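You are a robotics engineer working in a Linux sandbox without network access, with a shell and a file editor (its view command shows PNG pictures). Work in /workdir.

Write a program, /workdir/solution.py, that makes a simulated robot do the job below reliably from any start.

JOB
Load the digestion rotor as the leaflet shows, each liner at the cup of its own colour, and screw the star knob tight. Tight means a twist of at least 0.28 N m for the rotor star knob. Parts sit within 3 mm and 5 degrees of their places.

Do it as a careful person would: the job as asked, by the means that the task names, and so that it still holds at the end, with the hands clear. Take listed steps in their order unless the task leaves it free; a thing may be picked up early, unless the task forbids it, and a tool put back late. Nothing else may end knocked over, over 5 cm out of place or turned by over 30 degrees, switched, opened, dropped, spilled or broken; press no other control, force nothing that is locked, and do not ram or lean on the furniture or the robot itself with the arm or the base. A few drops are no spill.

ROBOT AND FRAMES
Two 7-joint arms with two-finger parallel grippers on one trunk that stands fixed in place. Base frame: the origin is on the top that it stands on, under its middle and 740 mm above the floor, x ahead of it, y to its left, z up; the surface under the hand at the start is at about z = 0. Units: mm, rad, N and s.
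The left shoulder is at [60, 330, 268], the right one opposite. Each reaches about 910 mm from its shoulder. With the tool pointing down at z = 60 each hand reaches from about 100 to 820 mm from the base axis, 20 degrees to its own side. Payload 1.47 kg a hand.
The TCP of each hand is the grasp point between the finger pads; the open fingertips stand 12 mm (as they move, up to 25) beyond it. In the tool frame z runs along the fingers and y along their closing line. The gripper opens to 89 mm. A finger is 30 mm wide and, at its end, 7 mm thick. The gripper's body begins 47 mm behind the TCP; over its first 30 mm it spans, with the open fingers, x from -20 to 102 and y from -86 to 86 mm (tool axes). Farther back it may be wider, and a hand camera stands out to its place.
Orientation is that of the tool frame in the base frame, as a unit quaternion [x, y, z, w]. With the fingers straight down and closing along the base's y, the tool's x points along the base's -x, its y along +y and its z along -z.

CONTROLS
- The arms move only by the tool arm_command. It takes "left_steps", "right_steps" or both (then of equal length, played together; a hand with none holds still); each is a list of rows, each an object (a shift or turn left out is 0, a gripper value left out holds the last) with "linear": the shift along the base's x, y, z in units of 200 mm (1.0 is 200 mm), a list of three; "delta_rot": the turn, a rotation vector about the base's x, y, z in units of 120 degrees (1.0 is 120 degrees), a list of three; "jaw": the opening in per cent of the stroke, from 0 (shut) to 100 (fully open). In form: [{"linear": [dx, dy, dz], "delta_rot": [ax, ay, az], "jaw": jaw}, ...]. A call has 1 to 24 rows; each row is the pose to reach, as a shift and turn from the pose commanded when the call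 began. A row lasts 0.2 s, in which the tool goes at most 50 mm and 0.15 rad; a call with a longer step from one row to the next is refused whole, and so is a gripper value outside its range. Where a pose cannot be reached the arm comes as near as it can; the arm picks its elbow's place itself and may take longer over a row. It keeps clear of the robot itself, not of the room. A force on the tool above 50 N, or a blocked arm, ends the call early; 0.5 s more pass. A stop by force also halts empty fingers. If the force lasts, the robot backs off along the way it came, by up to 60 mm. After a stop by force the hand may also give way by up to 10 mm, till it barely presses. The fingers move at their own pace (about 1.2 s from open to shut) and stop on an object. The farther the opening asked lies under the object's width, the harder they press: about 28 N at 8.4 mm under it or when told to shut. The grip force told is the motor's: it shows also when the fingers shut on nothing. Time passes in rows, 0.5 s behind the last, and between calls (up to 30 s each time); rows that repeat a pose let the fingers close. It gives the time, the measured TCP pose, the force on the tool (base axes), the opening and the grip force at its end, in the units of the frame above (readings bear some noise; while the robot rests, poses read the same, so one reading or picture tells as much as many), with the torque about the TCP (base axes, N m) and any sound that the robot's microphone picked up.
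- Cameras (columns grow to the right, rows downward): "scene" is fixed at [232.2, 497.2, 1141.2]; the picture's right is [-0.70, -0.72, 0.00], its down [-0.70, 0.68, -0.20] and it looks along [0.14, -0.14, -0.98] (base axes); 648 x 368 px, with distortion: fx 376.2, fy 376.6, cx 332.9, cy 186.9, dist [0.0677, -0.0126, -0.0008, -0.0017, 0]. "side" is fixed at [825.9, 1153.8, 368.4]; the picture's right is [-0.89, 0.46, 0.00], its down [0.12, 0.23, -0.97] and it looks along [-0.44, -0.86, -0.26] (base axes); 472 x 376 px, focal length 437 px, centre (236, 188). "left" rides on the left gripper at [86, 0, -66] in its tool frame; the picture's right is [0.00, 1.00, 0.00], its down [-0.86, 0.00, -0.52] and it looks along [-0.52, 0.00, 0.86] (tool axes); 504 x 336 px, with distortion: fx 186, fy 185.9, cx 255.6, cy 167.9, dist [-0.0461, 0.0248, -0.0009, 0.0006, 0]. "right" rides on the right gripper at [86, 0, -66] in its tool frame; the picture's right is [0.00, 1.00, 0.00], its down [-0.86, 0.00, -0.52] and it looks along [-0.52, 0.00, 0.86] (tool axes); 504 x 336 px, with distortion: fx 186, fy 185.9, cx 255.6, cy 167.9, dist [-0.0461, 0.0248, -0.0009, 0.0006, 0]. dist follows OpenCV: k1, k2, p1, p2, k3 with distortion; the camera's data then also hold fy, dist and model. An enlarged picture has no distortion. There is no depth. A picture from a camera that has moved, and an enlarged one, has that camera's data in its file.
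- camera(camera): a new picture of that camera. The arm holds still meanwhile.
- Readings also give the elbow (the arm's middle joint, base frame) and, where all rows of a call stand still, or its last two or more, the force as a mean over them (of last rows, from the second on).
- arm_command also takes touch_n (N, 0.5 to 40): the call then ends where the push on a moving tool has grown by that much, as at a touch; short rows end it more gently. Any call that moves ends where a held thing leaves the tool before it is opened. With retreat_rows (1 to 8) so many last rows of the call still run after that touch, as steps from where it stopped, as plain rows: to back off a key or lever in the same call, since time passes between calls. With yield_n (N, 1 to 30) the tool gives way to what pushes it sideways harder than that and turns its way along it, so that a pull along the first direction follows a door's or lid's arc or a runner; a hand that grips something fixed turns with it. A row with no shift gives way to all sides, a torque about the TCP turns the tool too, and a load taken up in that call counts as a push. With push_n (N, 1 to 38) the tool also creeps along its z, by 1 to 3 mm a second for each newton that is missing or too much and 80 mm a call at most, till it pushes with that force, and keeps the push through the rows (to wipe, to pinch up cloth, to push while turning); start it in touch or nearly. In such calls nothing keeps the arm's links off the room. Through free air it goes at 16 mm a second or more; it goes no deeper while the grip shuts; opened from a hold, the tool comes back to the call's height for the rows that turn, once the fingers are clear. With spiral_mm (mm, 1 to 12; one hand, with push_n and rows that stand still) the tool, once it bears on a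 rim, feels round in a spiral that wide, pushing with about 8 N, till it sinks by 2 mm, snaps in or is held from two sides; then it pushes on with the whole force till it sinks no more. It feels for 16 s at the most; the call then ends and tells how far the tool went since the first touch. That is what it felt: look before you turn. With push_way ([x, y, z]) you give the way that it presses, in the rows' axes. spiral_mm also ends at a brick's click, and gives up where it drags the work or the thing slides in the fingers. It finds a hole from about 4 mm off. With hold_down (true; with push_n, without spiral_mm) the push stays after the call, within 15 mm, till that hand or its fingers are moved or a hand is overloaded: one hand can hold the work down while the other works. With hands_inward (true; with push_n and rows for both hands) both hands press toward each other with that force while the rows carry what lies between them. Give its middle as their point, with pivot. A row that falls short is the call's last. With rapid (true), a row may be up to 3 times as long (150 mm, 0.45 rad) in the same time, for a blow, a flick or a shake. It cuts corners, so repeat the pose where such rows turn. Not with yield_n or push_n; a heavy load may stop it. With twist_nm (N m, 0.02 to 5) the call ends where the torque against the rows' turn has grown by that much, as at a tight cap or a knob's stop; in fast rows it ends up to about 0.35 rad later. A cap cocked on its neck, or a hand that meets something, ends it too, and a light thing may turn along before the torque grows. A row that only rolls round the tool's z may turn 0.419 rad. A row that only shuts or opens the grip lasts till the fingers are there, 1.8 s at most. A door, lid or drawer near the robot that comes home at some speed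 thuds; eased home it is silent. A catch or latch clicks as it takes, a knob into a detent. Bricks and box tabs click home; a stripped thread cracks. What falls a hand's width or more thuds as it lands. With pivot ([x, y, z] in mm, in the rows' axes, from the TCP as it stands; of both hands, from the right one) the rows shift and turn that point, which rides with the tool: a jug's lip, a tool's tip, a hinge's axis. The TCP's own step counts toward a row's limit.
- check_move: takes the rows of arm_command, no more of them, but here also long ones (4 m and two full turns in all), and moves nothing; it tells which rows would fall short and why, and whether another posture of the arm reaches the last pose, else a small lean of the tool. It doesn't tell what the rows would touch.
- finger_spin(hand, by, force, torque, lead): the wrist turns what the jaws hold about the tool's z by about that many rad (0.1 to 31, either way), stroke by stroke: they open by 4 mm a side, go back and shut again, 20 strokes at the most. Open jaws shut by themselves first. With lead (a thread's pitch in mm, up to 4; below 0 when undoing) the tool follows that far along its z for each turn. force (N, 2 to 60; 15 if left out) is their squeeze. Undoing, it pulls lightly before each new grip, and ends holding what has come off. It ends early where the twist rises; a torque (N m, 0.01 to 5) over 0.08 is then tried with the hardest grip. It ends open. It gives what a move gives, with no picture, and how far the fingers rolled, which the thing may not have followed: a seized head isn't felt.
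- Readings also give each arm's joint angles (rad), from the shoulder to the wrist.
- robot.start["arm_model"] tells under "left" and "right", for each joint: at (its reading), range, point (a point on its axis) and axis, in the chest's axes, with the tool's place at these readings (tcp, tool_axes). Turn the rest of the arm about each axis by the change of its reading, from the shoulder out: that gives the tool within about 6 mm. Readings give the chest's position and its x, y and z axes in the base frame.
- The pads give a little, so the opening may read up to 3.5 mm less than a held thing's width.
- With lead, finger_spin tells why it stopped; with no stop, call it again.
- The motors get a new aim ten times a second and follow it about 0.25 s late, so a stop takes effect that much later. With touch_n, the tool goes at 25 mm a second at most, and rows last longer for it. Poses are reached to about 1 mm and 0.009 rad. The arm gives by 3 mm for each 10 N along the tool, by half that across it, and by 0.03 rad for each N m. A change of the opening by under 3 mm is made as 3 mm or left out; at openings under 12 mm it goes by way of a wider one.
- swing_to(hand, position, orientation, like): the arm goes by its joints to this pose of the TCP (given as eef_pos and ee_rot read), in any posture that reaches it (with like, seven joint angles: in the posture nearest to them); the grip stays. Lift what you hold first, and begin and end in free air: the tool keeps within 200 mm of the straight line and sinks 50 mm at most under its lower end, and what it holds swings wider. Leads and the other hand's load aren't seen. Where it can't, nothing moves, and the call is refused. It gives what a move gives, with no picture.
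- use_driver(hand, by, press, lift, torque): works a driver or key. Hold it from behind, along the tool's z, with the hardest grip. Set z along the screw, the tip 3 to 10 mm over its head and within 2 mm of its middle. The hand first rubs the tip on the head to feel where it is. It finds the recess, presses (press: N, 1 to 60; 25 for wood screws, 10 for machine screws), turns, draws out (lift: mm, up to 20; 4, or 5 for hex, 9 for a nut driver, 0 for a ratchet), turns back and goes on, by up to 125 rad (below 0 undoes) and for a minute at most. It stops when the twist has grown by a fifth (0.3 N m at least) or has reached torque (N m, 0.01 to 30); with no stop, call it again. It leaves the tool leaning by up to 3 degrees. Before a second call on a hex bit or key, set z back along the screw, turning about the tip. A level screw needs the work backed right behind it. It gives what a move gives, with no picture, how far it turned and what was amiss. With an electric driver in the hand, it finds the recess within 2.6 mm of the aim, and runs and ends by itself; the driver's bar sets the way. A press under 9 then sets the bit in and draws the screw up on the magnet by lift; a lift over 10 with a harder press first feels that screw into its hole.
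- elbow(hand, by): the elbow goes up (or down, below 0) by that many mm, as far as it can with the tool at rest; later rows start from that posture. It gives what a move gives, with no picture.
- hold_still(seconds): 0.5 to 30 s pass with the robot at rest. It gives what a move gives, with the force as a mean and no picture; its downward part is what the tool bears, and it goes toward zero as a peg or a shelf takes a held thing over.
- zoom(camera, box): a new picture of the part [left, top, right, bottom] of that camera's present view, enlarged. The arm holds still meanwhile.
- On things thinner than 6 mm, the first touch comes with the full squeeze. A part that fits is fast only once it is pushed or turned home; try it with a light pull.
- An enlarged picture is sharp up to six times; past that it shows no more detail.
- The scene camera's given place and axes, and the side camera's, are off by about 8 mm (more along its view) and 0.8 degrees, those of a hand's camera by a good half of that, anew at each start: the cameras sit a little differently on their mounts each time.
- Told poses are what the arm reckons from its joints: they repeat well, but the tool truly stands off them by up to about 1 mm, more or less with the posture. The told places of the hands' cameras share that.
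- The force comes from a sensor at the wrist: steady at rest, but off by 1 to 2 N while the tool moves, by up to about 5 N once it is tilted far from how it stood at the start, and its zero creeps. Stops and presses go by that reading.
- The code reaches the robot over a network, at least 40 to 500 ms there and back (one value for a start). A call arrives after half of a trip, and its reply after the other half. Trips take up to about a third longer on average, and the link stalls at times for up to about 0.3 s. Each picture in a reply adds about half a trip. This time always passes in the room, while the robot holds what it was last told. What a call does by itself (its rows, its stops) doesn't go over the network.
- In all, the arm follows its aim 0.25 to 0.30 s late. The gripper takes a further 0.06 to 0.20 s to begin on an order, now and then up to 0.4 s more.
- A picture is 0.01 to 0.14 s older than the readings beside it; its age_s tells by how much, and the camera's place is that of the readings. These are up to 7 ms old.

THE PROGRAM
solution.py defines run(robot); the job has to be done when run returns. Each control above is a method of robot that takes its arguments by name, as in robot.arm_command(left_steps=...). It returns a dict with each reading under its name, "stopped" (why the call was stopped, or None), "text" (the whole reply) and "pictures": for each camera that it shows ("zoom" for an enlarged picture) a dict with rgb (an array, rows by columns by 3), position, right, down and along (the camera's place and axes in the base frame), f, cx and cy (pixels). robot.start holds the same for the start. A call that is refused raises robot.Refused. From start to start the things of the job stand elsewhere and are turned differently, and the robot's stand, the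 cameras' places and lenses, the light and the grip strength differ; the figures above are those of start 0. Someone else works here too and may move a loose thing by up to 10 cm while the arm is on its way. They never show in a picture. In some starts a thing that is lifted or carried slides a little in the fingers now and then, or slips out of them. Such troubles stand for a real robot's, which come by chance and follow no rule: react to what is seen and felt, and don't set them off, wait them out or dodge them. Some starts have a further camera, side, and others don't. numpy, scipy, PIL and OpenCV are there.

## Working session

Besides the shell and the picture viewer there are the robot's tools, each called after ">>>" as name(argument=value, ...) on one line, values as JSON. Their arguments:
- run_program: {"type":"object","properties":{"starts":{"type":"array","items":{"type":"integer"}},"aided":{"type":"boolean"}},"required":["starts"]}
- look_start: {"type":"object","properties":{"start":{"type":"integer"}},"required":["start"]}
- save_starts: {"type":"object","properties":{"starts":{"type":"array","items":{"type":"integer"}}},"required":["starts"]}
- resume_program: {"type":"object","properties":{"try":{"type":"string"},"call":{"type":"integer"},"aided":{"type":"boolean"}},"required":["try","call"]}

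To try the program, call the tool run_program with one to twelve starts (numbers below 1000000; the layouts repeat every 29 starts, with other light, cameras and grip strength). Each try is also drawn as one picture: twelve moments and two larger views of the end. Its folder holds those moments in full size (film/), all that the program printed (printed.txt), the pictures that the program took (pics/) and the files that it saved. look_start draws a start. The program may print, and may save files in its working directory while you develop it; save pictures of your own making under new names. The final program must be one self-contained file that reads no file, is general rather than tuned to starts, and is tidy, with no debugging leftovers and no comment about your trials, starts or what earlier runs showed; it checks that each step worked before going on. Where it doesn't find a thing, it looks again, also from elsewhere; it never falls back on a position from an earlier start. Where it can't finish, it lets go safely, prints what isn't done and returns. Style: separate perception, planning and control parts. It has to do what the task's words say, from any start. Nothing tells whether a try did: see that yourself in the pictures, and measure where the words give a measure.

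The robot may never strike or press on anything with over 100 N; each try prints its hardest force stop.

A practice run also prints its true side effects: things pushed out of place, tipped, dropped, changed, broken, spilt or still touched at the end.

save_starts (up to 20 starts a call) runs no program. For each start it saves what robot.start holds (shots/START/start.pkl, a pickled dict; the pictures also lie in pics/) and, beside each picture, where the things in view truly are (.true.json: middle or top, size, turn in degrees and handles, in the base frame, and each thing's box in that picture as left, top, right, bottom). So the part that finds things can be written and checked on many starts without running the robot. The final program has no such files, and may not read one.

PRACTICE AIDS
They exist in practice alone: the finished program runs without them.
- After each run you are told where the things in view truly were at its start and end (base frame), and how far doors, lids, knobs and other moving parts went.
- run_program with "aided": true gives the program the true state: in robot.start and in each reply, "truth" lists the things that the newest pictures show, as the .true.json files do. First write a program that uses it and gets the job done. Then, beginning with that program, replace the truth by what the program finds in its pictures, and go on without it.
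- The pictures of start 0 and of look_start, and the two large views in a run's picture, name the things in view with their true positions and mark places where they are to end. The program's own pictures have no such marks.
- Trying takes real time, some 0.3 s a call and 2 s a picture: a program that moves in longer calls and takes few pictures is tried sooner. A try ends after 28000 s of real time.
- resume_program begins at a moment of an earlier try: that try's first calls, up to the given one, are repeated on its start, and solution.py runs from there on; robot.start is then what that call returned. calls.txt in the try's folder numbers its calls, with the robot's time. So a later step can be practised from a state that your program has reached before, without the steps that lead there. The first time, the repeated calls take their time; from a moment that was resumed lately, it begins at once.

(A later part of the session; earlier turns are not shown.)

```bash
cd /workdir && cat src/a_head.py src/i_job.py
```

```text
"""Load the digestion rotor: sleeves, liners, lids, clamping cross, then the star knob.

The file has five parts: the things and their sizes, perception, planning, control, and the job.
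Lengths are in mm, angles in rad, forces in N; places are in the robot's base frame.
"""
import itertools
from collections import Counter
from contextlib import contextmanager, suppress
from copy import copy
from dataclasses import dataclass, replace
from functools import lru_cache

import cv2
import numpy as np
from scipy.optimize import linear_sum_assignment, minimize
from scipy.spatial.transform import Rotation

# ======================================================================================
# The things and their sizes
# ======================================================================================

UP = np.array([0.0, 0.0, 1.0])
HUES = {"red": 2.0, "yellow": 46.0, "green": 140.0, "blue": 220.0}

PLATE_RADIUS, PLATE_TOP = 90.3, 12.0
CUP_CIRCLE, CUP_OUTER, CUP_INNER, CUP_TOP = 56.15, 26.6, 22.2, 35.9
POST_RADIUS, POST_TOP = 14.0, 121.5
SPINDLE_RADIUS, SPINDLE_TIP, SPINDLE_TOP = 5.0, 4.1, 167.2
THREAD_LENGTH, THREAD_PITCH = 8.8, 1.5
LEAFLET_WIDTH, LEAFLET_LENGTH, LEAFLET_LEAN = 420.0, 300.0, np.radians(30)
WALL_BEHIND_LEAFLET, WALL_LEFT_OF_LEAFLET = 200.0, 1080.0   # the bench stands in a corner


def turn(angle):
    """The rotation matrix of a turn about the vertical."""
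    c, s = np.cos(angle), np.sin(angle)
    return np.array([[c, -s, 0.0], [s, c, 0.0], [0.0, 0.0, 1.0]])


def spin(vector):
    """The rotation matrix of a rotation vector."""
    return Rotation.from_rotvec(vector).as_matrix()


def unit(vector):
    return vector / np.linalg.norm(vector, axis=-1, keepdims=True)


def turn_between(a, b):
    """The smallest rotation that takes one unit vector to another."""
    axis = np.cross(a, b)
    if np.linalg.norm(axis) < 1e-9:
        axis = np.cross(a, np.roll(a, 1) + 0.1) * 1e-9
    return spin(unit(axis) * np.arctan2(np.linalg.norm(axis), np.dot(a, b)))


def heading(vector):
    return np.arctan2(vector[..., 1], vector[..., 0])


def toward(angle):
    """Level unit vectors with these headings."""
    return np.stack([np.cos(angle), np.sin(angle), np.zeros_like(angle)], axis=-1)


def wrap(angle, period=2 * np.pi):
    return (angle + period / 2) % period - period / 2


def level_distance(a, b):
    return np.linalg.norm((np.asarray(a) - b)[..., :2], axis=-1)


@dataclass(frozen=True, eq=False)
class Pose:
    """A place and an orientation. A thing's own origin is the middle of its underside."""
    p: np.ndarray
    R: np.ndarray

    @staticmethod
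    def standing(x, y, z=0.0, yaw=0.0):
        return Pose(np.array([x, y, z], float), turn(yaw))

    def __matmul__(self, other):
        return Pose(self.p + self.R @ other.p, self.R @ other.R)

    def inverse(self):
        return Pose(-self.R.T @ self.p, self.R.T)

    def place(self, points):
        return np.asarray(points) @ self.R.T + self.p

    def shifted(self, shift):
        return Pose(self.p + shift, self.R)

    def raised(self, height):
        return self.shifted(height * UP)

    def is_near(self, other, distance, angle):
        return np.linalg.norm(self.p - other.p) < distance and np.trace(self.R.T @ other.R) > 1 + 2 * np.cos(angle)

    @property
    def yaw(self):
        return heading(self.R[:, 0])

    @property
    def tilt(self):
        return np.arccos(np.clip(self.R[2, 2], -1, 1))


def stacked(poses):
    """The places and the orientations of poses, as two arrays."""
    return np.array([pose.p for pose in poses]), np.array([pose.R for pose in poses])


@dataclass(frozen=True, eq=False)
class Kind:
    """What all things of one kind share."""
    name: str
    solids: tuple        # upright cylinders: x, y, radius, bottom, top
    period: float = 0.0  # the turn after which it looks the same; 0 for a round thing

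    @property
    def height(self):
        return max(solid[4] for solid in self.solids)

    @property
    def long(self):
        """Whether it is a tube, which topples more easily than it rights itself."""
        return self.height > 2 * self.radius

    @property
    def radius(self):
        return max(np.hypot(solid[0], solid[1]) + solid[2] for solid in self.solids)


def fourfold(distance, radius, bottom, top):
    return tuple((x, y, radius, bottom, top) for x, y, _ in distance * toward(np.arange(4) * np.pi / 2))


SLEEVE = Kind("sleeve", ((0, 0, 20.0, 0, 84.0),))
LINER = Kind("liner", ((0, 0, 16.0, 0, 104.0),))
LID = Kind("lid", ((0, 0, 12.5, 0, 8.0), (0, 0, 18.0, 8.0, 13.0), (0, 0, 9.0, 13.0, 28.0)))
CROSS = Kind("cross", ((0, 0, 24.0, 0, 30.0),) + fourfold(CUP_CIRCLE, 19.0, 0, 10.0) + fourfold(31.0, 11.0, 0, 10.0),
             period=np.pi / 2)
KNOB = Kind("knob", ((0, 0, 10.0, 0, 7.0), (0, 0, 22.0, 7.0, 21.0)), period=2 * np.pi / 5)
ROTOR = Kind("rotor", ((0, 0, PLATE_RADIUS, 0, PLATE_TOP), (0, 0, POST_RADIUS, 0, POST_TOP),
                       (0, 0, SPINDLE_RADIUS, 0, SPINDLE_TOP)) + fourfold(CUP_CIRCLE, CUP_OUTER, 0, CUP_TOP),
             period=np.pi / 2)
KIT = {SLEEVE: 4, LINER: 4, LID: 4, CROSS: 1, KNOB: 1}


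@dataclass(eq=False)
class Thing:
    kind: Kind
    pose: Pose
    colour: str = None
    score: float = 0.0

    @property
    def top(self):
        return self.pose.place(self.kind.height * UP)

    @property
    def middle(self):
        return self.pose.place(self.kind.height / 2 * UP)

    @property
    def lowest(self):
        """The height of its lowest point."""
        return min(self.pose.place([x, y, z])[2] - radius * np.sin(self.pose.tilt)
                   for x, y, radius, *ends in self.kind.solids for z in ends)

    @property
    def upright(self):
        return self.pose.tilt < 0.06

    @property
    def stands(self):
        """Whether it stands upright on the table."""
        return self.upright and abs(self.pose.p[2]) < 3.0

    @property
    def toppled(self):
        return self.pose.tilt > 0.6

    @property
    def ball(self):
        """The middle and radius of a ball round the thing."""
        bottom = min(solid[3] for solid in self.kind.solids)
        half = (self.kind.height - bottom) / 2
        return self.pose.place((bottom + half) * UP), np.hypot(half, self.kind.radius)

    def shifted(self, shift):
        return replace(self, pose=self.pose.shifted(shift))

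    def turned(self, rotation):
        """The thing turned about its middle."""
        middle = self.middle
        return replace(self, pose=Pose(middle + rotation @ (self.pose.p - middle), rotation @ self.pose.R))

    def facing(self, direction):
        """A sleeve is the same at both ends: this takes the end toward a direction as its top."""
        if self.kind is SLEEVE and self.pose.R[:, 2] @ direction < 0:
            return self.turned(spin(np.pi * self.pose.R[:, 1]))
        return self


def best_scoring(things):
    return max(things, key=lambda thing: thing.score)


def arc(radius, z, count, centre=(0.0, 0.0), middle=0.0, span=2 * np.pi):
    """Points and tangents along a level arc."""
    angles = middle + ((np.arange(count) + 0.5) / count - 0.5) * span
    return radius * toward(angles) + [centre[0], centre[1], z], toward(angles + np.pi / 2)


def thing_skin(thing, scale=1.0):
    """Points on a thing's solids, or on a larger copy of it."""
    points = np.vstack([arc(radius, z, 12, (x, y))[0] for x, y, radius, bottom, top in thing.kind.solids
                        for z in np.linspace(bottom, top, int((top - bottom) / 25) + 2)])
    return thing.middle + scale * (thing.pose.place(points) - thing.middle)


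def distance_to(thing, points):
    """The distance of points from a thing; below 0 inside it."""
    local = (points - thing.pose.p) @ thing.pose.R
    distance = np.full(points.shape[:-1], np.inf)
    for x, y, radius, bottom, top in thing.kind.solids:
        aside = np.hypot(local[..., 0] - x, local[..., 1] - y) - radius
        above = np.maximum(bottom - local[..., 2], local[..., 2] - top)
        outside = np.hypot(np.maximum(aside, 0), np.maximum(above, 0))
        distance = np.minimum(distance, outside + np.minimum(np.maximum(aside, above), 0))
    return distance


def carried(frame, things):
    """Things with poses in some frame, now in the frame that this one is given in."""
    return [replace(thing, pose=frame @ thing.pose) for thing in things]



# ======================================================================================
# The job
# ======================================================================================

class Unfinished(Exception):
    """The job can't be carried on."""


class RotorInDoubt(Trouble):
    """The rotor, or what is on it, is not as it was thought to be."""


class GripInDoubt(Trouble):
    """The held part may not sit in the fingers as it was thought to."""


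class TableInDoubt(Trouble):
    """The hand has met something where nothing was thought to be."""


SETBACKS = Trouble, ValueError, cv2.error   # a fit that breaks down is tried again, too
SEAT_HEIGHTS = {SLEEVE: 14.0, LINER: 14.0, LID: 110.0, CROSS: 123.0, KNOB: 153.0}   # of a seated part's underside
AIMED_TWIST, LEAST_TWIST = 0.45, 0.36   # N m, both with a margin over the 0.28 that is asked
SUPPORTS = {LINER: SLEEVE, LID: LINER}
GOOD_PLAN = 6.0   # the worth from which no better plan is looked for
HANDY = -10.0     # the worth from which a grip on a fallen part is likely to stand it up
SURE = 0.6   # the outline score from which a thing counts as seen


@dataclass(frozen=True)
class Seat:
    """Where a part belongs: at one of the four cups, or on the spindle."""
    kind: Kind
    cup: int = None
    colour: str = None

    def __str__(self):
        return self.kind.name + (f" at the {self.colour} cup" if self.colour else "")

    @property
    def pose(self):
        """In the rotor's frame."""
        middle = np.zeros(3) if self.cup is None else CUP_CIRCLE * toward(self.cup * np.pi / 2)
        return Pose.standing(*middle[:2], SEAT_HEIGHTS[self.kind])

    @property
    def rim(self):
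        """The height at which the part's underside meets what it goes into or over."""
        if self.kind in SUPPORTS:
            return SEAT_HEIGHTS[SUPPORTS[self.kind]] + SUPPORTS[self.kind].height
        return CUP_TOP if self.kind is SLEEVE else SPINDLE_TOP

    @property
    def brink(self):
        """The height of the part's underside at which it is lined up, with the rim in view below it."""
        return self.rim + (55 if self.kind is CROSS else 35)

    @property
    def hover(self):
        """The height at which the part's underside is carried over the rotor."""
        return max(OVER_ROTOR, self.brink)

    def let_go(self, hold):
        """How far over its seat a part is let go: fingers can't follow a liner all the way into its sleeve."""
        if self.kind is not LINER:
            return 0.0
        lowest = hold.inverse().place(hand_skin(GRIPS[LINER].width))[:, 2].min()
        return max(self.rim + 3.0 - self.pose.p[2] - lowest, 0.0)

    def holds(self, part):
        """Whether a part, with its pose in the rotor's frame, sits well within the tolerances."""
        off = part.middle - self.pose.place(part.kind.height / 2 * UP)
        askew = abs(wrap(part.pose.yaw, np.pi / 2)) if part.kind is CROSS else 0.0
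        return level_distance(off, 0) < 2.7 and abs(off[2]) < 2.4 and max(part.pose.tilt, askew) < 0.06

    def bears(self, part):
        """Whether a part, with its pose in the rotor's frame, is on this seat, well or not."""
        off = part.pose.p - self.pose.p
        return part.pose.tilt < 0.1 and level_distance(off, 0) < 5 and -5 < off[2] < 13

    def takes(self, part):
        return part.kind is self.kind and (part.kind is not LINER or part.colour == self.colour)


@dataclass
class Plan:
    """How a part is to be taken."""
    worth: float
    hand: Hand
    part: Thing
    tool: Pose
    width: float    # of the part where it is gripped
    spare: float = PICK_SPARE
    direct: bool = False   # whether this grip can also seat it


class Bench:
    """What is known of the table, and the looking that keeps it up to date."""

    def __init__(self, robot):
        self.robot = robot
        self.hands = [Hand(robot, side) for side in ("left", "right")]
        self.hand, self.idle = self.hands
        self.rotor = self.leaflet = self.colours = None
        self.doubt = 35.0
        self.loose = []     # parts on the table
        self.lost = []      # parts that are no longer where they were last seen
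        self.loaded = {}    # seat: part, with its pose in the rotor's frame
        self.table = []     # spots where parts have stood

    # ---- What is known

    def assembly(self):
        return dict(zip(self.loaded, carried(self.rotor.pose, self.loaded.values())))

    def things(self):
        return [self.rotor, *self.assembly().values(), *self.loose]

    def room(self, other_arm=None):
        """What is in the way of the working arm, or of the idle one if the other arm's shape is given."""
        other_arm = self.idle.shape() if other_arm is None else other_arm
        return Room(self.things() + self.lost + MAST + other_arm, self.leaflet, self.doubt)

    def room_for(self, hand):
        """What will be in a hand's way once it is the working one."""
        return self.room() if hand is self.hand else self.room(self.hand.arm.shape(self.berths(self.hand)[0]))

    def berths(self, hand):
        other = next(other for other in self.hands if other is not hand)
        return parking_poses(hand.arm, self.room([]), np.linspace(other.arm.shoulder, self.rotor.pose.p, 8))

    def screens(self, but=None):
        """What may hide a thing from the working hand's camera."""
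        hand = self.hand
        near = [fingers(hand.tool, hand.gap)] + ([hand.load] if hand.held else [])
        return [thing for thing in self.things() + MAST + hand.shape(0.0)[:2] + near
                if but is None or thing.kind is not but.kind or np.linalg.norm(thing.pose.p - but.pose.p) > 12]

    def free_spots(self, arm, room):
        """Spots of the table to leave a part at, those with much room round them and easy to reach first."""
        spots = np.array([(a + b) / 2 for a, b in itertools.combinations_with_replacement(self.table, 2)]) * [1, 1, 0]
        worth = np.minimum(room.distance(spots + 10 * UP), 90) - 0.03 * level_distance(spots, self.rotor.pose.p)
        worth -= 0.2 * np.maximum(np.abs(level_distance(spots, arm.shoulder) - 430) - 110, 0)
        chosen = []
        for spot in spots[np.argsort(-worth)]:
            if len(chosen) < 15 and all(level_distance(spot, other) > 50 for other in chosen):
                chosen.append(spot)
        return chosen

    def missing(self):
        """The kinds of which fewer parts are known than the kit has."""
        known = [*self.loose, *self.loaded.values(), *([self.hand.held] if self.hand.held else [])]
        return [kind for kind, count in KIT.items() if sum(part.kind is kind for part in known) < count]
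< truncated lines 397-899 >
...rm, planned))
        with self.trying(planned):
            hand.travel(planned.raised(OVER_PARTS), bench.room())
            self.glance_at_held()
            tool = place @ hand.held.pose.inverse()
            if not tool.is_near(planned, 8.0, 0.06):
                raise Trouble("the part has slid in the fingers")
            hand.check_way(tool)
            hand.move(tool.raised(30), 25.0)
            hand.feel_down(tool.raised(-tool.place(hand_skin(round(hand.gap)))[:, 2].min() - 5), [tool.p[2]])
        self.check_grip()
        part = hand.load
        log("  down", hand.tool.p - tool.p, hand.read("contact_force"), hand.read("joint angles"))
        hand.release()
        if part.upright and abs(part.lowest) < 6:
            bench.loose.append(replace(part, pose=Pose.standing(*part.pose.p[:2], yaw=part.pose.yaw)))
        else:
            bench.lost.append(part)
        hand.move(tool.raised(OVER_PARTS), 30.0)
        bench.search(far=False)

    # ---- Seating a part

    def measure_held(self, picture):
        hand = self.hand
        self.check_grip()
        shade = fingers(hand.tool, hand.gap - 4.0)   # right beside the pads, a part's edges are lost in their shade
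        seen = find_held(picture, hand.load, hand.tool, [shade])
        change = hand.held.pose.inverse() @ hand.tool.inverse() @ seen.pose  # dev
        log("held", seen.score, "shift", change.p, "turn", Rotation.from_matrix(change.R).as_rotvec(degrees=True), "gap", hand.gap)
        debug_picture(picture, [seen], [shade], "held")
        if seen.score < (0.5 if seen.pose.is_near(hand.load.pose, 4.0, 0.1) else SURE):
            raise GripInDoubt("the part in the fingers could not be made out")
        hand.held = replace(hand.held, pose=hand.tool.inverse() @ seen.pose)

    def measure(self, picture, thing, slack):
        screens = self.bench.screens(thing)
        seen = fit_pose(picture, settle(picture, thing, screens, 4.5), screens, slack)
        log("measure", thing.kind.name, seen.score, "shift", seen.pose.p - thing.pose.p, "top", seen.top - thing.top, "tilt", np.degrees(seen.pose.tilt))
        debug_picture(picture, [seen], screens, "measure")
        if seen.score < 0.35:
            raise RotorInDoubt(f"the {thing.kind.name} is not where it was")
        return seen

    def aim(self, seat, place, whole):
        """Measures the held part and its seat in one picture; returns the part's pose when seated."""
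        bench, hand = self.bench, self.hand
        below = replace(seat, kind=SUPPORTS.get(seat.kind))
        support = bench.rotor if whole or below not in bench.loaded else bench.assembly()[below]
        picture = hand.close_up(np.vstack([thing_skin(hand.load), thing_skin(support)]))
        self.measure_held(picture)
        seen = self.measure(picture, support, STANDING if support is bench.rotor else LEANING)
        if support is bench.rotor:
            bench.rotor = replace(seen, pose=Pose.standing(*seen.pose.p, yaw=seen.pose.yaw))
            middle = bench.rotor.pose.place(seat.pose.p)
        else:
            middle = seen.top + (seat.pose.p[2] - seat.rim) * UP
            ideal = (bench.rotor.pose.place(seat.pose.p) - middle) * [1, 1, 0]
            middle += ideal * min(0.4 / np.linalg.norm(ideal), 1.0)
        yaw = place.yaw - (wrap(place.yaw - bench.rotor.pose.yaw, np.pi / 2) if seat.kind is CROSS else 0)
        return Pose.standing(*middle, yaw=yaw)

    def insert(self, seat):
        """Takes the held part to its seat, lowers it by feel, and lets go."""
        bench, hand = self.bench, self.hand
        place = self.line_up(seat)
        over_seat = self.lower(seat, place @ hand.held.pose.inverse())
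        if seat.kind is KNOB:
            # The thread is started before the fingers open, so that the knob stays on.
            turnable = free_turns(hand.arm, bench.room(), hand.tool)[1] * KNOB_STEP
            hand.twist(max(turnable, -4.5), axis=place.p, push_n=5.0)
            log("  twisted", hand.load.pose.p - place.p, hand.read("contact_force"))
        pose = hand.load.pose.raised(0.0 if seat.kind is KNOB else -over_seat)
        bench.loaded[seat] = replace(hand.held, pose=bench.rotor.pose.inverse() @ pose)
        hand.release()
        hand.move(hand.tool.raised(max(70.0, OVER_ROTOR + 25 - hand.tool.p[2])), 20.0)

    def line_up(self, seat):
        """Brings the held part straight over its seat; returns the part's pose when seated."""
        hand = self.hand
        options = self.put_options(hand, seat, hand.held, hand.width)
        if not options:
            raise Trouble("this grip can't seat the part")
        if seat.kind is KNOB:
            options.sort(key=lambda option: -min(hand.arm.roll(option[1]), 2.1) - min(option[0], 8))
        tool = options[0][1]
        self.tried.append(tool)
        log("put", seat, options[0][0], polar(hand.arm, tool))
        place = tool @ hand.held.pose
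        hand.travel(tool.raised(seat.hover - place.p[2]), self.bench.room())
        place = self.aim(seat, place, whole=True)
        for _ in range(3):
            hand.move(place.raised(seat.brink - place.p[2]) @ hand.held.pose.inverse(), 25.0)
            place = self.aim(seat, place, whole=False)
            log("  off", hand.load.pose.p - place.p, np.degrees(hand.load.pose.tilt), hand.read("joint angles"))
            if level_distance(hand.load.pose.p, place.p) < 1.5 and hand.load.pose.tilt < 0.03:
                break
        return place

    def lower(self, seat, tool):
        """Lowers the held part toward the tool pose that seats it; returns how far over its seat it has stopped."""
        hand, above = self.hand, self.hand.tool.p[2]
        hand.check_way(tool.raised(seat.let_go(hand.held.pose)))
        rim = tool.p[2] + seat.rim - seat.pose.p[2]
        hand.move(tool.raised(rim - tool.p[2] + 8), 15.0)
        edges = [rim, tool.p[2]] + {CROSS: [tool.p[2] + 15], KNOB: [rim - 5]}.get(seat.kind, [])
        free = THREAD_LENGTH if seat.kind is KNOB else seat.let_go(hand.held.pose)
        beyond = 0.0 if seat.kind is LINER and free > 2 else 5.0
        touched = False
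        for touch in (4.0, 7.0, 10.0, 10.0):   # a part that only rubs on the way goes on
            touched |= hand.feel_down(tool.raised(free - beyond), edges, touch)
            self.check_grip()
            if hand.tool.p[2] < tool.p[2] + free + 1.5 or hand.read("contact_force")[2] > 6:
                break
        short = hand.tool.p[2] - tool.p[2] - free
        log("  down", touched, "short", short, hand.tool.p - tool.p, hand.read("contact_force"), hand.gap)
        if short <= 3.5 and (touched or free):
            return free + short
        hand.move(hand.tool.raised(above - hand.tool.p[2]), 10.0)
        if short > 3.5:
            raise GripInDoubt(f"the part stopped {short:.0f} mm short of its seat")
        raise RotorInDoubt("the part did not meet its seat")

    def sight(self, seat):
        """Measures a loaded part from where the hand is or, failing that, from other sides."""
        bench, hand = self.bench, self.hand
        for _ in itertools.chain([None], bench.visit(bench.assembly()[seat].pose.p, 265.0)):
            part = bench.assembly()[seat]
            with suppress(Trouble):
                picture = hand.close_up(thing_skin(part))
                seen = self.measure_knob(picture, part) if seat.kind is KNOB else self.measure(picture, part, LEANING)
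                log("  coloured", coloured_like(picture, seen))
                plain = SURE if seat.kind is KNOB else 0.75
                if seen.score > plain or seen.score > 0.5 and coloured_like(picture, seen):
                    bench.loaded[seat] = replace(seen, pose=bench.rotor.pose.inverse() @ seen.pose)
                    return seen
        return None

    def inspect(self, seat):
        """Checks that a part sits in its place, and takes it out again if not."""
        bench, hand = self.bench, self.hand
        part = self.sight(seat)
        if part is None:
            bench.lost.append(bench.assembly()[seat])
            del bench.loaded[seat]
            raise Trouble("the part is not in its seat")
        log("  seated", seat, bench.loaded[seat].pose.p - seat.pose.p, np.degrees(part.pose.tilt))
        if seat.kind is KNOB or seat.holds(bench.loaded[seat]):
            return
        room = bench.room().cleared(part.pose.p, SLEEVE, LINER, part.kind)
        for lean in np.radians(LEANS):
            for _, tool in pick_poses(hand.arm, room, part, lean, GRIPS[part.kind].depths[-1])[:1]:
                rise = seat.hover - part.pose.p[2]
                hand.set_gap(GRIPS[part.kind].width + RELEASE_SPARE)
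                hand.travel(tool.raised(rise), bench.room())
                self.grip(part, tool, GRIPS[part.kind].width)
                self.unstick()
                del bench.loaded[seat]
                hand.move(tool.raised(rise), 8.0)
                raise Trouble("the part sat off its place")
        raise Unfinished(f"the {seat} sits off its place")

    # ---- The knob

    def measure_knob(self, picture, knob):
        """The knob on the spindle, at any height of the thread and any turn."""
        screens = self.bench.screens(knob)
        guesses = [replace(knob, pose=Pose.standing(*knob.pose.p[:2], SEAT_HEIGHTS[KNOB] + height))
                   for height in np.arange(0, THREAD_LENGTH + 1, 1.5)]
        seen = best_scoring(settle(picture, guess, screens, 4.5, any_yaw=True) for guess in guesses)
        seen = fit_pose(picture, seen, screens, UPRIGHT)
        log("knob off axis", seen.pose.p - self.bench.rotor.pose.p)
        log("measure knob", seen.score, seen.pose.p - knob.pose.p, seen.pose.p[2], seen.pose.yaw)
        debug_picture(picture, [seen], screens, "knob")
        if seen.score < 0.35:
            raise Trouble("the knob could not be made out")
        return seen

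    def tighten(self):
        """Runs the knob down its thread, stroke by stroke, and tightens it; returns the twist."""
        bench, hand, seat = self.bench, self.hand, Seat(KNOB)
        knob = self.sight(seat)
        if knob is None:
            self.checked.discard(seat)
            raise Trouble("the knob is not to be seen on the spindle")
        room = bench.room().cleared(knob.pose.p, KNOB)
        grips = pick_poses(hand.arm, room, knob, 0.0, 13.0, rise=70.0)
        if not grips:
            raise Unfinished("the knob is out of the hand's reach")
        wrench = Wrench(hand, grips[0][1], *free_turns(hand.arm, room, grips[0][1]))
        log("wrench", wrench.stroke, knob.pose.p[2])
        hand.set_gap(GRIPS[KNOB].width + PICK_SPARE)
        hand.travel(wrench.tool.raised(70), bench.room())
        hand.move(wrench.tool.raised(25), 25.0)
        if hand.feel_down(wrench.tool, touch=5.0):
            raise RotorInDoubt("the hand met something on the way down")
        twist, left = 0.0, knob.pose.p[2] - seat.pose.p[2]
        for _ in range(80):
            if wrench.run(slowly=left - wrench.sunk < 2.0):
                twist = wrench.tighten(AIMED_TWIST)
            if twist >= LEAST_TWIST or wrench.sunk > left + 4.0:
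                break
        hand.set_gap(GRIPS[KNOB].width + PICK_SPARE)
        hand.move(hand.tool.raised(70), 20.0)
        if twist < LEAST_TWIST:
            raise Trouble("the knob did not come tight")
        if self.sight(seat) is None or abs(bench.loaded[seat].pose.p[2] - seat.pose.p[2]) > 2.4:
            raise Trouble("the knob is tight but not down on the cross")
        return twist

    # ---- After trouble

    def recover(self, seat, trouble):
        """Gets the hand back into free air, and the knowledge of the table up to date."""
        bench, hand = self.bench, self.hand
        spot, dropped = hand.tool.p, hand.held and not hand.grips
        if dropped:
            part, hand.held = hand.load, None
            log("lost at", part.pose.p, hand.gap)
            if level_distance(part.pose.p, bench.rotor.pose.p) < 150:
                self.doubt_last_step()
            if seat and seat.takes(part) and level_distance(part.pose.p, bench.rotor.pose.place(seat.pose.p)) < 12:
                bench.loaded[seat] = replace(part, pose=seat.pose)
            else:
                bench.lost.append(replace(part, pose=Pose.standing(*part.pose.p[:2])))
        self.back_off()
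        bench.review(hand.picture())
        if isinstance(trouble, (RotorInDoubt, GripInDoubt)) and bench.check_rotor():
            self.doubt_last_step()
        if isinstance(trouble, TableInDoubt) or dropped and bench.lost:
            bench.look_round(spot, all_sides=True)
        if hand.held is None:
            bench.search(far=False)
        elif isinstance(trouble, GripInDoubt):
            self.set_aside()

    def doubt_last_step(self):
        """Has the parts that lie uppermost on the rotor inspected again."""
        kinds = [seat.kind for seat in self.bench.loaded]
        self.checked = {seat for seat in self.checked if seat.kind is not kinds[-1]}

    def back_off(self):
        """Opens empty fingers, and lifts the hand over the parts on the table."""
        hand = self.hand
        if hand.held is None:
            hand.set_gap(max(hand.gap + 3, hand.width + RELEASE_SPARE))
        lowest = hand.tool.place(hand.skin())[:, 2].min()
        with suppress(Trouble):
            if lowest < OVER_PARTS:
                hand.move(hand.tool.raised(OVER_PARTS - lowest), 20.0)

    # ---- The end

    def outstanding(self):
        """The steps that are not done."""
        if self.bench.rotor is None:
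            return ["everything"]
        return [str(seat) for seat in self.seats() if seat not in self.checked] + ["tightening the knob"]

    def stand_back(self):
        """Sets down what is still held, and takes the hand well clear of the things."""
        hand = self.hand
        for _ in range(3):
            if hand.held and hand.grips:
                with suppress(Unfinished, *SETBACKS):
                    self.back_off()
                    self.set_aside()
        with suppress(Trouble):
            if hand.held and hand.grips:
                hand.feel_down(hand.tool.raised(-hand.load.lowest - 5))
                hand.release()
            hand.held = None
            self.back_off()
            hand.move(hand.tool.raised(max(OVER_ROTOR + 120 - hand.tool.p[2], 0)))
        if self.bench.rotor is not None:
            self.bench.park(hand, self.bench.room())


def run(robot):
    loader = Loader(Bench(robot))
    try:
        loader.bench.survey()
        log("parts", [(part.kind.name, part.colour, part.pose.p.round()[:2].tolist()) for part in loader.bench.loose], loader.bench.missing())
        loader.work()
        print(f"The rotor is loaded and the knob tightened to {loader.twist:.2f} N m.")
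    except (Unfinished, *SETBACKS) as reason:
        print(f"Stopped because {reason}. Not done: {', '.join(loader.outstanding())}.")
    loader.stand_back()
```

```bash
cd /workdir && sed -n 152,420p src/i_job.py
```

```text
    def missing(self):
        """The kinds of which fewer parts are known than the kit has."""
        known = [*self.loose, *self.loaded.values(), *([self.hand.held] if self.hand.held else [])]
        return [kind for kind, count in KIT.items() if sum(part.kind is kind for part in known) < count]

    # ---- The first survey

    def survey(self):
        self.find_rotor_and_leaflet()
        self.hands.sort(key=lambda hand: level_distance(hand.arm.shoulder, self.rotor.pose.p))
        self.take_over(self.hands[0])
        pictures = []
        for picture in self.tour(self.rotor.pose.p, 350.0):
            pictures.append(picture)
            self.look_for_standing(picture)
        leaflet, evidence = refine_leaflet(pictures, self.leaflet)
        if evidence > 0.4:
            self.leaflet, self.doubt = leaflet, 6.0
        self.search()

    def find_rotor_and_leaflet(self):
        pictures = [Picture(self.robot.start["pictures"][name]) for name in ("scene", "left", "right")]
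        for roll in (0.0, 1.6, -1.6, None):
            self.leaflet, evidence = find_leaflet(pictures[-6:])
            centre = self.leaflet.place([0, -150, 0]) if evidence > 0.35 else np.array([350.0, 0, 0])
            pose, self.colours, score = max((find_rotor(picture, centre, 450) for picture in pictures[-3:]),
                                            key=lambda found: found[2])
            if evidence > 0.35 and score > 0.5:
                self.rotor = Thing(ROTOR, pose)
                return
            if roll is not None:
                for hand in self.hands:
                    start = polar(hand.arm, hand.tool)
                    with suppress(Trouble):
                        hand.follow([polar_leg(hand.arm, start, np.array([start[0], 300, 500, roll, 0, 0, 0]))])
                pictures += [Picture(self.robot.camera(camera="scene")["pictures"]["scene"])]
                pictures += [hand.picture() for hand in self.hands]
        raise Unfinished("the rotor and its leaflet were not found")

    def take_over(self, hand):
        """Makes a hand the working one, with the other arm parked."""
        self.hand, self.idle = sorted(self.hands, key=lambda other: other is not hand)
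        self.park(self.idle, self.room(hand.shape()))
        if not hand.calibrated:
            self.calibrate()

    def park(self, hand, room):
        for goal in self.berths(hand)[:12]:
            with suppress(Trouble):
                hand.travel(goal, room)
                return

    def visit(self, spot, height):
        """Takes the hand over a spot with its camera on four sides in turn, yielding at each."""
        rolls = np.array([-2.2, -0.75, 0.75, 2.2]) * (-1 if self.hand.arm.roll(self.hand.tool) > 0 else 1)
        for roll in rolls:
            goal = viewing_pose(self.hand.arm, self.room(), spot, height, roll, self.hand.skin())
            if goal is not None:
                with suppress(Trouble):
                    self.hand.travel(goal, self.room())
                    yield

    def tour(self, spot, height):
        return (self.hand.picture() for _ in self.visit(spot, height))

    def calibrate(self):
        """Finds how the hand's camera sits on its mount, and with that the rotor's true place."""
        for height in (265.0, 310.0, 240.0, 285.0):
            self.hand.mount[:] = 0
            sightings = []
            for _ in self.visit(self.rotor.pose.p, height):
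                picture = self.hand.close_up(self.rotor.pose.place(arc(115 if sightings else 140, 12, 16)[0]))
                rotor = self.sight_rotor(picture, 27.0)
                if rotor is not None:
                    sightings.append((picture, rotor))
                    self.rotor = Thing(ROTOR, Pose.standing(*rotor.pose.p[:2], yaw=rotor.pose.yaw))
            if len(sightings) >= 3:
                rotor, misfit = fit_mount(sightings, self.rotor, self.loaded.values())
                log("calibration", self.hand.side, self.hand.mount[:3] * 1e3, self.hand.mount[3:], misfit, [t.score for _, t in sightings])
                if misfit < 0.45:
                    self.rotor, self.hand.calibrated = rotor, True
                    return
        raise Unfinished("the rotor could not be measured")

    def sight_rotor(self, picture, depth):
        """The rotor as it appears in a picture, from a camera whose distance is in doubt by `depth`; or None."""
        riders = self.loaded.values()
        if riders:
            rotor, colours = find_loaded_rotor(picture, self.rotor, riders, self.colours), self.colours
        else:
            pose, colours, _ = find_rotor(picture, self.rotor.pose.p, 130)
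            quarter = colours.index(self.colours[0])
            rotor = Thing(ROTOR, pose @ Pose.standing(0, 0, yaw=quarter * np.pi / 2))
            colours = colours[quarter:] + colours[:quarter]
        rotor = settle_at_any_depth(picture, rotor, carried(rotor.pose, riders), 4.5, depth)
        rotor = fit_pose(picture, rotor, carried(rotor.pose, riders), HELD if depth else STANDING)
        log("sight rotor", rotor.score, rotor.pose.p, rotor.pose.yaw)
        if rotor.score < 0.4:
            return None
        self.colours = colours
        return rotor

    def check_rotor(self):
        """Looks at the rotor from above until it is seen; returns whether it has moved."""
        before = self.rotor.pose
        for _ in self.visit(before.p, 330.0):
            rotor = self.sight_rotor(self.hand.close_up(before.place(arc(200, 12, 16)[0])), 0.0)
            if rotor is not None:
                self.rotor = Thing(ROTOR, Pose.standing(*rotor.pose.p[:2], yaw=rotor.pose.yaw))
                return level_distance(rotor.pose.p, before.p) > 4 or abs(wrap(rotor.pose.yaw - before.yaw)) > 0.05
        raise Unfinished("the rotor is no longer to be seen")

    # ---- Keeping track of the loose parts

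    def bare_room(self):
        """What stands on the table and stays there when an arm moves."""
        return replace(self.room(), things=self.things() + MAST + [hand.shape(0.0)[0] for hand in self.hands])

    def admit(self, picture, part):
        """Counts a part in if a close-up bears it out and it is none of those already known."""
        if part.kind is LINER:
            part.colour = band_colour(picture, part, self.screens())
        known = [*self.loose, *self.assembly().values()]
        named = part.kind is not LINER or part.colour not in [other.colour for other in known] + [None]
        apart = all(np.linalg.norm(part.middle - other.middle) > 24 for other in known)
        solid = part.stands or part.kind is CROSS or see_through(picture, part, self.things()) < 0.85
        log("found", part.kind.name, part.middle, np.degrees(part.pose.tilt), part.score, part.colour, coloured_like(picture, part), apart, "" if part.stands else see_through(picture, part, self.things()))
        if part.score > SURE and named and apart and solid and coloured_like(picture, part):
            self.loose.append(part)
            self.lost = [other for other in self.lost if other.kind in self.missing()]
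            return True
        return False

    def look_for_standing(self, picture):
        """Adds the missing parts that a wide picture hints at."""
        room = self.bare_room()
        hints = find_parts(picture, self.missing(), self.rotor.pose.p, 640, self.screens(), room.could_stand)
        for hint in [hint for hint in hints if hint.score > 0.35][:20]:
            if hint.kind in self.missing() and room.in_front(hint.top, picture.pose.p):
                close = self.hand.close_up(thing_skin(hint))
                part = fit_pose(close, settle(close, hint, self.screens(), 7.5, any_yaw=True), self.screens(), STANDING)
                if self.admit(close, part) and not self.lost:
                    self.table.append(part.pose.p)

    def look_for_fallen(self, spot):
        """Adds the lost parts that lie round a spot, on the table or on other things."""
        room, screens = self.bare_room(), self.screens()
        picture = self.hand.close_up(spot * [1, 1, 0] + arc(190.0, 20.0, 16)[0])
        eye = picture.pose.p
        debug_picture(picture, [], [], "search")

        def could_lie(middles):
            return (room.distance(middles, 30.0) > 5) & ~hidden(middles, eye, room.things) & room.in_front(middles, eye)

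        near_rotor = level_distance(spot, self.rotor.pose.p) <= 150
        for perched, kind in itertools.product((False, True) if near_rotor else (False,), KIT):
            if not any(part.kind is kind for part in self.lost):
                continue
            search = (self.rotor.pose.p, 120.0, PERCHES) if perched else (spot, 240.0, RESTS[kind])
            for hint in find_fallen(picture, kind, *search, could_lie)[:4]:
                log("fallen?", kind.name, hint.middle, np.degrees(hint.pose.tilt), hint.score)
                if kind in self.missing():
                    close = self.hand.close_up(thing_skin(hint, 1.3))
                    part = settle_fallen(close, hint, screens, 8.0)
                    debug_picture(close, [part], screens, "fallen")
                    if shown_share(close, part, screens) > 0.5:
                        self.admit(close, part)

    def review(self, picture):
        """Brings the parts that a picture shows well up to date; those that are gone are looked for in it."""
        for part in list(self.loose):
            screens = self.screens(part)
            if picture.scale(part.top) < 0.5 or level_distance(part.top, picture.pose.p) > 260 \
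                    or shown_share(picture, part, screens) < (0.7 if part.stands else 0.5):
                continue
            if part.stands:
                view, seen = picture, fit_pose(picture, settle(picture, part, screens, 6.0), screens, STANDING)
                seen.pose = Pose.standing(*seen.pose.p[:2], yaw=seen.pose.yaw)
            else:
                view = self.hand.close_up(thing_skin(part, 1.3))
                seen = find_again(view, part, screens, 8.0)
                log("review fallen", seen.kind.name, seen.middle, seen.middle - part.middle, np.degrees(seen.pose.tilt), seen.score)
                debug_picture(view, [seen], screens, "review")
            if seen.score > 0.7 or seen.score > (0.35 if part.stands else 0.5) and coloured_like(view, seen):
                part.pose, part.score = seen.pose, seen.score
            else:
                log("gone", part.kind.name, part.pose.p, seen.score)
                self.loose.remove(part)
                self.lost.append(part)
        if self.missing():
            self.look_for_standing(picture)

    def look_round(self, spot, all_sides=False):
        """Looks at a spot from one side after another, until all parts are known or, if asked, from all sides."""
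        for picture in self.tour(spot, 320.0):
            self.review(picture)
            if self.lost:
                self.look_for_fallen(spot)
            if not (all_sides or self.missing()):
                return

    def search(self, far=True):
        """Looks round the spots where parts were lost and then, if `far`, all over the table, until all are known."""
        spots = [part.pose.p for part in self.lost]
        if far:
            grid = self.leaflet.place([(across, back, 0) for across in (-560, -190, 190, 560) for back in (-380, -20)])
            spots += sorted([self.rotor.pose.p, *grid], key=lambda spot: level_distance(spot, self.rotor.pose.p))
        for spot in spots:
            if self.missing():
                self.look_round(spot)


class Loader:
    """The steps of the leaflet."""
    TRIES = 10

    def __init__(self, bench):
        self.bench = bench
        self.checked = set()   # seats whose parts were seen to sit well
        self.tried = []        # tool poses that the present step has used
        self.twist = None      # of the knob, once it is tight

    @property
    def hand(self):
        return self.bench.hand

    def seats(self):
        """All seats in the leaflet's order; within a step, the cup that is most hemmed in by the robot comes first."""
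        bench = self.bench
        cups = sorted(enumerate(bench.colours), key=lambda cup: level_distance(
            bench.rotor.pose.place(Seat(SLEEVE, *cup).pose.p), bench.hands[0].arm.shoulder))
        return [Seat(kind, *cup) for kind in (SLEEVE, LINER, LID) for cup in cups] + [Seat(CROSS), Seat(KNOB)]

    def work(self):
        """Goes through the steps in their order, trying again after any trouble."""
        troubles = Counter()
        while self.twist is None:
            seat = next((seat for seat in self.seats() if seat not in self.checked), None)
            try:
                if seat is None:
                    self.twist = self.tighten()
                else:
                    self.load(seat)
            except SETBACKS as trouble:
                log("TRACE", "" if isinstance(trouble, Trouble) else __import__("traceback").format_exc())
                print(f"{seat or 'tightening'}: {trouble}")
                troubles[seat] += 1
                if troubles[seat] == self.TRIES:
                    raise Unfinished(f"{self.TRIES} tries at one step failed")
                with suppress(*SETBACKS):
                    self.recover(seat, trouble)

    def load(self, seat):
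        if self.hand.held:
            self.check_grip()
            if not (seat.takes(self.hand.held) and self.put_options(self.hand, seat, self.hand.held, self.hand.width)):
                self.set_aside()
        if self.hand.held is None:
            self.fetch(seat)
        if seat not in self.bench.loaded:
            self.insert(seat)
        self.inspect(seat)
        self.checked.add(seat)
        self.tried.clear()
        self.hand.wary = False

    @contextmanager
    def trying(self, tool):
        """Notes a tool pose that leads to trouble."""
```

```bash
cd /workdir && sed -n 420,665p src/i_job.py
```

```text
        """Notes a tool pose that leads to trouble."""
        try:
            yield
        except Trouble:
            self.tried.append(tool)
            raise

    def untried_first(self, hand, options):
        """Ranks (worth, tool pose) pairs anew, so that a second try differs from the first.

        Where the arm fell short, it is to differ in the lean or in the hand.
        """
        def doubts(tool):
            balked = [other for other in hand.balked if np.linalg.norm(tool.p - other.p) < 40]
            same_lean = sum(abs(tool.tilt - other.tilt) < 0.08 for other in balked)
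            return sum(tool.is_near(other, 15.0, 0.15) for other in self.tried) + len(balked) + same_lean

        return sorted(((worth - 8 * doubts(tool), tool) for worth, tool in options), key=lambda option: -option[0])

    # ---- Taking a part

    def put_options(self, hand, seat, held, width, room=None):
        """Tool poses at which a hand seats a part held in this way, best first."""
        rotor, let_go = self.bench.rotor.pose, seat.let_go(held.pose)
        if -held.pose.R[2, 2] < np.cos(0.15 if seat.kind is KNOB else 0.65) or let_go > 32:
            return []
        place = rotor @ seat.pose.raised(let_go)
        outward = None if seat.cup is None else heading(place.p - rotor.p)
        room = (room or self.bench.room()).cleared(place.p, SLEEVE, LINER)
        turns = QUARTER_TURNS if seat.kind is CROSS else ANY_TURN
        gap, rise = width + RELEASE_SPARE, seat.hover - place.p[2]
        return self.untried_first(hand, put_poses(hand.arm, room, held.pose, gap, place, turns, rise, outward))

    def plans(self, hand, seat, parts):
        """Ways for a hand to take one of these standing parts for a seat."""
        plans, room, grip = [], self.bench.room_for(hand), GRIPS[seat.kind]
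        styles = [(12 * abs(lean) + 9 * grip.depths.index(depth), lean, depth)
                  for lean in np.radians(LEANS) for depth in grip.depths]
        for cost, lean, depth in sorted(styles, key=lambda style: style[0]):
            if any(plan.worth > max(11 - cost, 0) for plan in plans):
                break
            for part in parts:
                picks = self.untried_first(hand, pick_poses(hand.arm, room, part, lean, depth))
                for worth, tool in picks[:3 if part.kind is CROSS else 1]:
                    puts = self.put_options(hand, seat, held_by(tool, part), grip.width, room)
                    worth = (min(worth, puts[0][0]) if puts else worth - 45) - cost - 4 * self.bench.hands.index(hand)
                    plans.append(Plan(worth, hand, part, tool, grip.width, direct=bool(puts)))
        return plans

    def best_plan(self, seat, parts):
        """The best way to take one of these standing parts, or None. The arm nearer to the rotor is asked first."""
        plans = []
        for hand in self.bench.hands:
            if not any(plan.worth > GOOD_PLAN for plan in plans):
                plans += self.plans(hand, seat, parts)
        return max(plans, key=lambda plan: plan.worth, default=None)

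    def righting_options(self, hand, part, spare=PICK_SPARE):
        room = self.bench.room_for(hand)
        spots = self.bench.free_spots(hand.arm, room)
        return self.untried_first(hand, righting_poses(hand.arm, room, part, spare, spots))

    def righting_plan(self):
        """The best way to take a part that has fallen, or has landed on something; or None."""
        fallen, plans = [part for part in self.bench.loose if not part.stands], []
        for part in fallen:
            if part.upright and (plan := self.best_plan(self.seat_of(part), [part])):
                return replace(plan, direct=False)
        for hand, spare, part in itertools.product(self.bench.hands, (PICK_SPARE, 7.0), fallen):
            if not part.upright and not any(plan.worth > HANDY for plan in plans):
                cost = 6 * self.bench.hands.index(hand) + 0.5 * (PICK_SPARE - spare)
                plans += [Plan(worth - cost, hand, part, tool, GRIPS[part.kind].girth, spare)
                          for worth, tool in self.righting_options(hand, part, spare)[:1]]
        return max(plans, key=lambda plan: plan.worth, default=None)

    def clearing_plan(self, parts):
        """A way to take away the standing part that is nearest to one of these; or None."""
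        def nearness(other):
            return min(distance_to(part, thing_skin(other)).min() for part in parts)

        for other in sorted((other for other in self.bench.loose if other.stands and other not in parts), key=nearness):
            plan = self.best_plan(self.seat_of(other), [other]) if nearness(other) < 70 else None
            if plan is not None:
                return replace(plan, direct=False)
        return None

    def seat_of(self, part):
        return next(seat for seat in self.seats() if seat.takes(part) and seat not in self.bench.loaded)

    def count_in_seated(self):
        """Counts as loaded what was taken for loose, but is on its seat."""
        bench = self.bench
        for seat, part in itertools.product(self.seats(), list(bench.loose)):
            rider = carried(bench.rotor.pose.inverse(), [part])[0]
            if seat not in bench.loaded and seat.takes(part) and seat.bears(rider):
                bench.loose.remove(part)
                bench.loaded[seat] = rider

    def fetch(self, seat):
        """Takes a part for an empty seat.

        Before that it stands up what has fallen, and moves what is in the way or badly placed.
        """
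        bench = self.bench
        for _ in range(10):
            if seat not in bench.loaded and not any(map(seat.takes, bench.loose)):
                bench.search()
            self.count_in_seated()
            if seat in bench.loaded:
                return
            parts = list(filter(seat.takes, bench.loose))
            if not parts:
                raise Unfinished(f"no part was found for the {seat}")
            standing = [part for part in parts if part.stands]
            plan = self.righting_plan() or self.best_plan(seat, standing) or self.clearing_plan(parts)
            if plan is None:
                raise Unfinished(f"the part for the {seat} is out of reach")
            log("choice", plan.hand.side, plan.worth, plan.direct)
            if plan.hand is not self.hand:
                bench.take_over(plan.hand)
            self.pick(plan)
            if plan.direct:
                return
            self.set_aside()
        raise Trouble("no grip was found that can seat the part")

    def pick(self, plan):
        """Goes over a part, looks at it afresh, grips it and lifts it."""
        bench, hand, part = self.bench, self.hand, plan.part
        planned, gap = replace(part), plan.width + plan.spare
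        hand.set_gap(gap)
        with self.trying(plan.tool):
            hand.travel(plan.tool.raised(OVER_PARTS), bench.room())
        bench.review(hand.picture())
        if part not in bench.loose:
            raise Trouble("the part is no longer where it was")
        if planned.upright and part.upright:
            if part.kind.period:
                tool = part.pose @ planned.pose.inverse() @ plan.tool
            else:
                tool = plan.tool.shifted(part.pose.p - planned.pose.p)
            options = best_descents(hand.arm, bench.room().without(part), [tool], gap, OVER_PARTS)
        else:
            options = [] if planned.upright else self.righting_options(hand, part, plan.spare)
        if not options:
            raise Trouble("the way down to the part is not free")
        tool = max(options, key=lambda option: option[0] + 4 * option[1].is_near(plan.tool, 15.0, 0.15))[1]
        log("pick", part.kind.name, part.colour, part.pose.p, "moved", part.middle - planned.middle, part.score, polar(hand.arm, tool))
        with self.trying(tool):
            if not tool.is_near(plan.tool, 15.0, 0.15):
                hand.travel(tool.raised(OVER_PARTS), bench.room())
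            self.grip(part, tool, plan.width)
            self.unstick()
            bench.loose.remove(part)
            hand.move(tool.raised(OVER_PARTS), 30.0)
        self.check_grip()

    def grip(self, part, tool, width):
        """Comes straight down on a part and closes on it, with a look just over it and, if it stands, beside it."""
        hand = self.hand
        hand.check_way(tool)
        hand.move(tool.raised(hand.tool.p[2] - tool.p[2]))
        brink = thing_skin(part)[:, 2].max() + 8 - tool.place(hand.skin())[:, 2].min()
        for stop in (tool.raised(brink), tool):
            if hand.feel_down(stop, touch=5.0) and hand.tool.p[2] > tool.p[2] + 2.0:
                raise TableInDoubt("the hand met something on the way down")
            if stop is not tool or part.stands:
                seen = self.confirm(part)
        hand.close_on(width)
        held = held_by(hand.tool, seen)
        hand.held = held.shifted(held.middle * [0, -1, 0])

    def confirm(self, part):
        """The part from close by, if it is still where the fingers are heading."""
        picture, screens = self.hand.close_up(thing_skin(part, 1.3)), self.bench.screens(part)
        seen = fit_pose(picture, settle(picture, part, screens, 3.0), screens, STANDING if part.stands else LEANING)
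        if seen.score < 0.4 and not part.stands:
            seen = find_again(picture, part, screens, 4.0)
        log("confirm", part.kind.name, seen.score, seen.middle - part.middle, shown_share(picture, part, screens))
        debug_picture(picture, [seen], screens, "confirm")
        if seen.score < 0.4 or level_distance(seen.middle, part.middle) > 4.5:
            raise Trouble("the part is no longer where it was")
        return seen

    def unstick(self):
        """Lifts a gripped part a little, and leaves it if it doesn't come freely."""
        hand = self.hand
        tool = hand.tool
        if hand.play(straight(tool, tool.raised(12), 4.0), touch_n=10.0) and hand.grips:
            hand.play([tool, tool])
            hand.release()
            raise Trouble("the part does not come free")

    def check_grip(self):
        if not self.hand.grips:
            raise Trouble("the part has left the fingers")

    # ---- Setting a part down

    def set_down_pose(self):
        """A tool pose that leaves the held part on the table, as upright and as easy to take again as may be."""
        hand, room = self.hand, self.bench.room()
        gap, spots = hand.width + RELEASE_SPARE, self.bench.free_spots(hand.arm, room)
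        for tilt, rest in rests_of(hand.held, gap):
            lying, tools = tilt > 1.3, []
            turns = ANY_TURN[::4] if lying else ANY_TURN
            for spot in spots:
                options = put_poses(hand.arm, room, rest.inverse(), gap, Pose.standing(*spot), turns, OVER_PARTS)
                for _, tool in self.untried_first(hand, options)[:6 if lying else 1]:
                    part = carried(tool, [hand.held])[0]
                    if room.distance(thing_skin(part), 30.0).min() > 12:
                        tools.append(tool)
                        if self.is_handy(part):
                            return tool
            if tools:
                return tools[0]
        raise Unfinished(f"there is no free spot to set the {hand.held.kind.name} down")

    def is_handy(self, part):
        """Whether one grip would take a part on from there: to its seat or, if it lies, to standing."""
        if part.upright:
            plan = self.best_plan(self.seat_of(part), [part.shifted(-part.lowest * UP)])
            return plan is not None and plan.direct
        return not part.kind.long or any(worth > HANDY for worth, _ in self.righting_options(self.hand, part))

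    def glance_at_held(self):
        """Brings the held part's pose up to date if it can be made out."""
        hand = self.hand
        with suppress(Trouble):
            self.measure_held(hand.close_up(thing_skin(hand.load, 1.5)))
        self.check_grip()

    def set_aside(self):
        """Leaves the held part on the table."""
        bench, hand = self.bench, self.hand
        self.glance_at_held()
        planned = self.set_down_pose()
        place = planned @ hand.held.pose
        log("set down", hand.held.kind.name, place.p, np.degrees(place.tilt), polar(hand.arm, planned))
        with self.trying(planned):
            hand.travel(planned.raised(OVER_PARTS), bench.room())
            self.glance_at_held()
            tool = place @ hand.held.pose.inverse()
            if not tool.is_near(planned, 8.0, 0.06):
                raise Trouble("the part has slid in the fingers")
            hand.check_way(tool)
```

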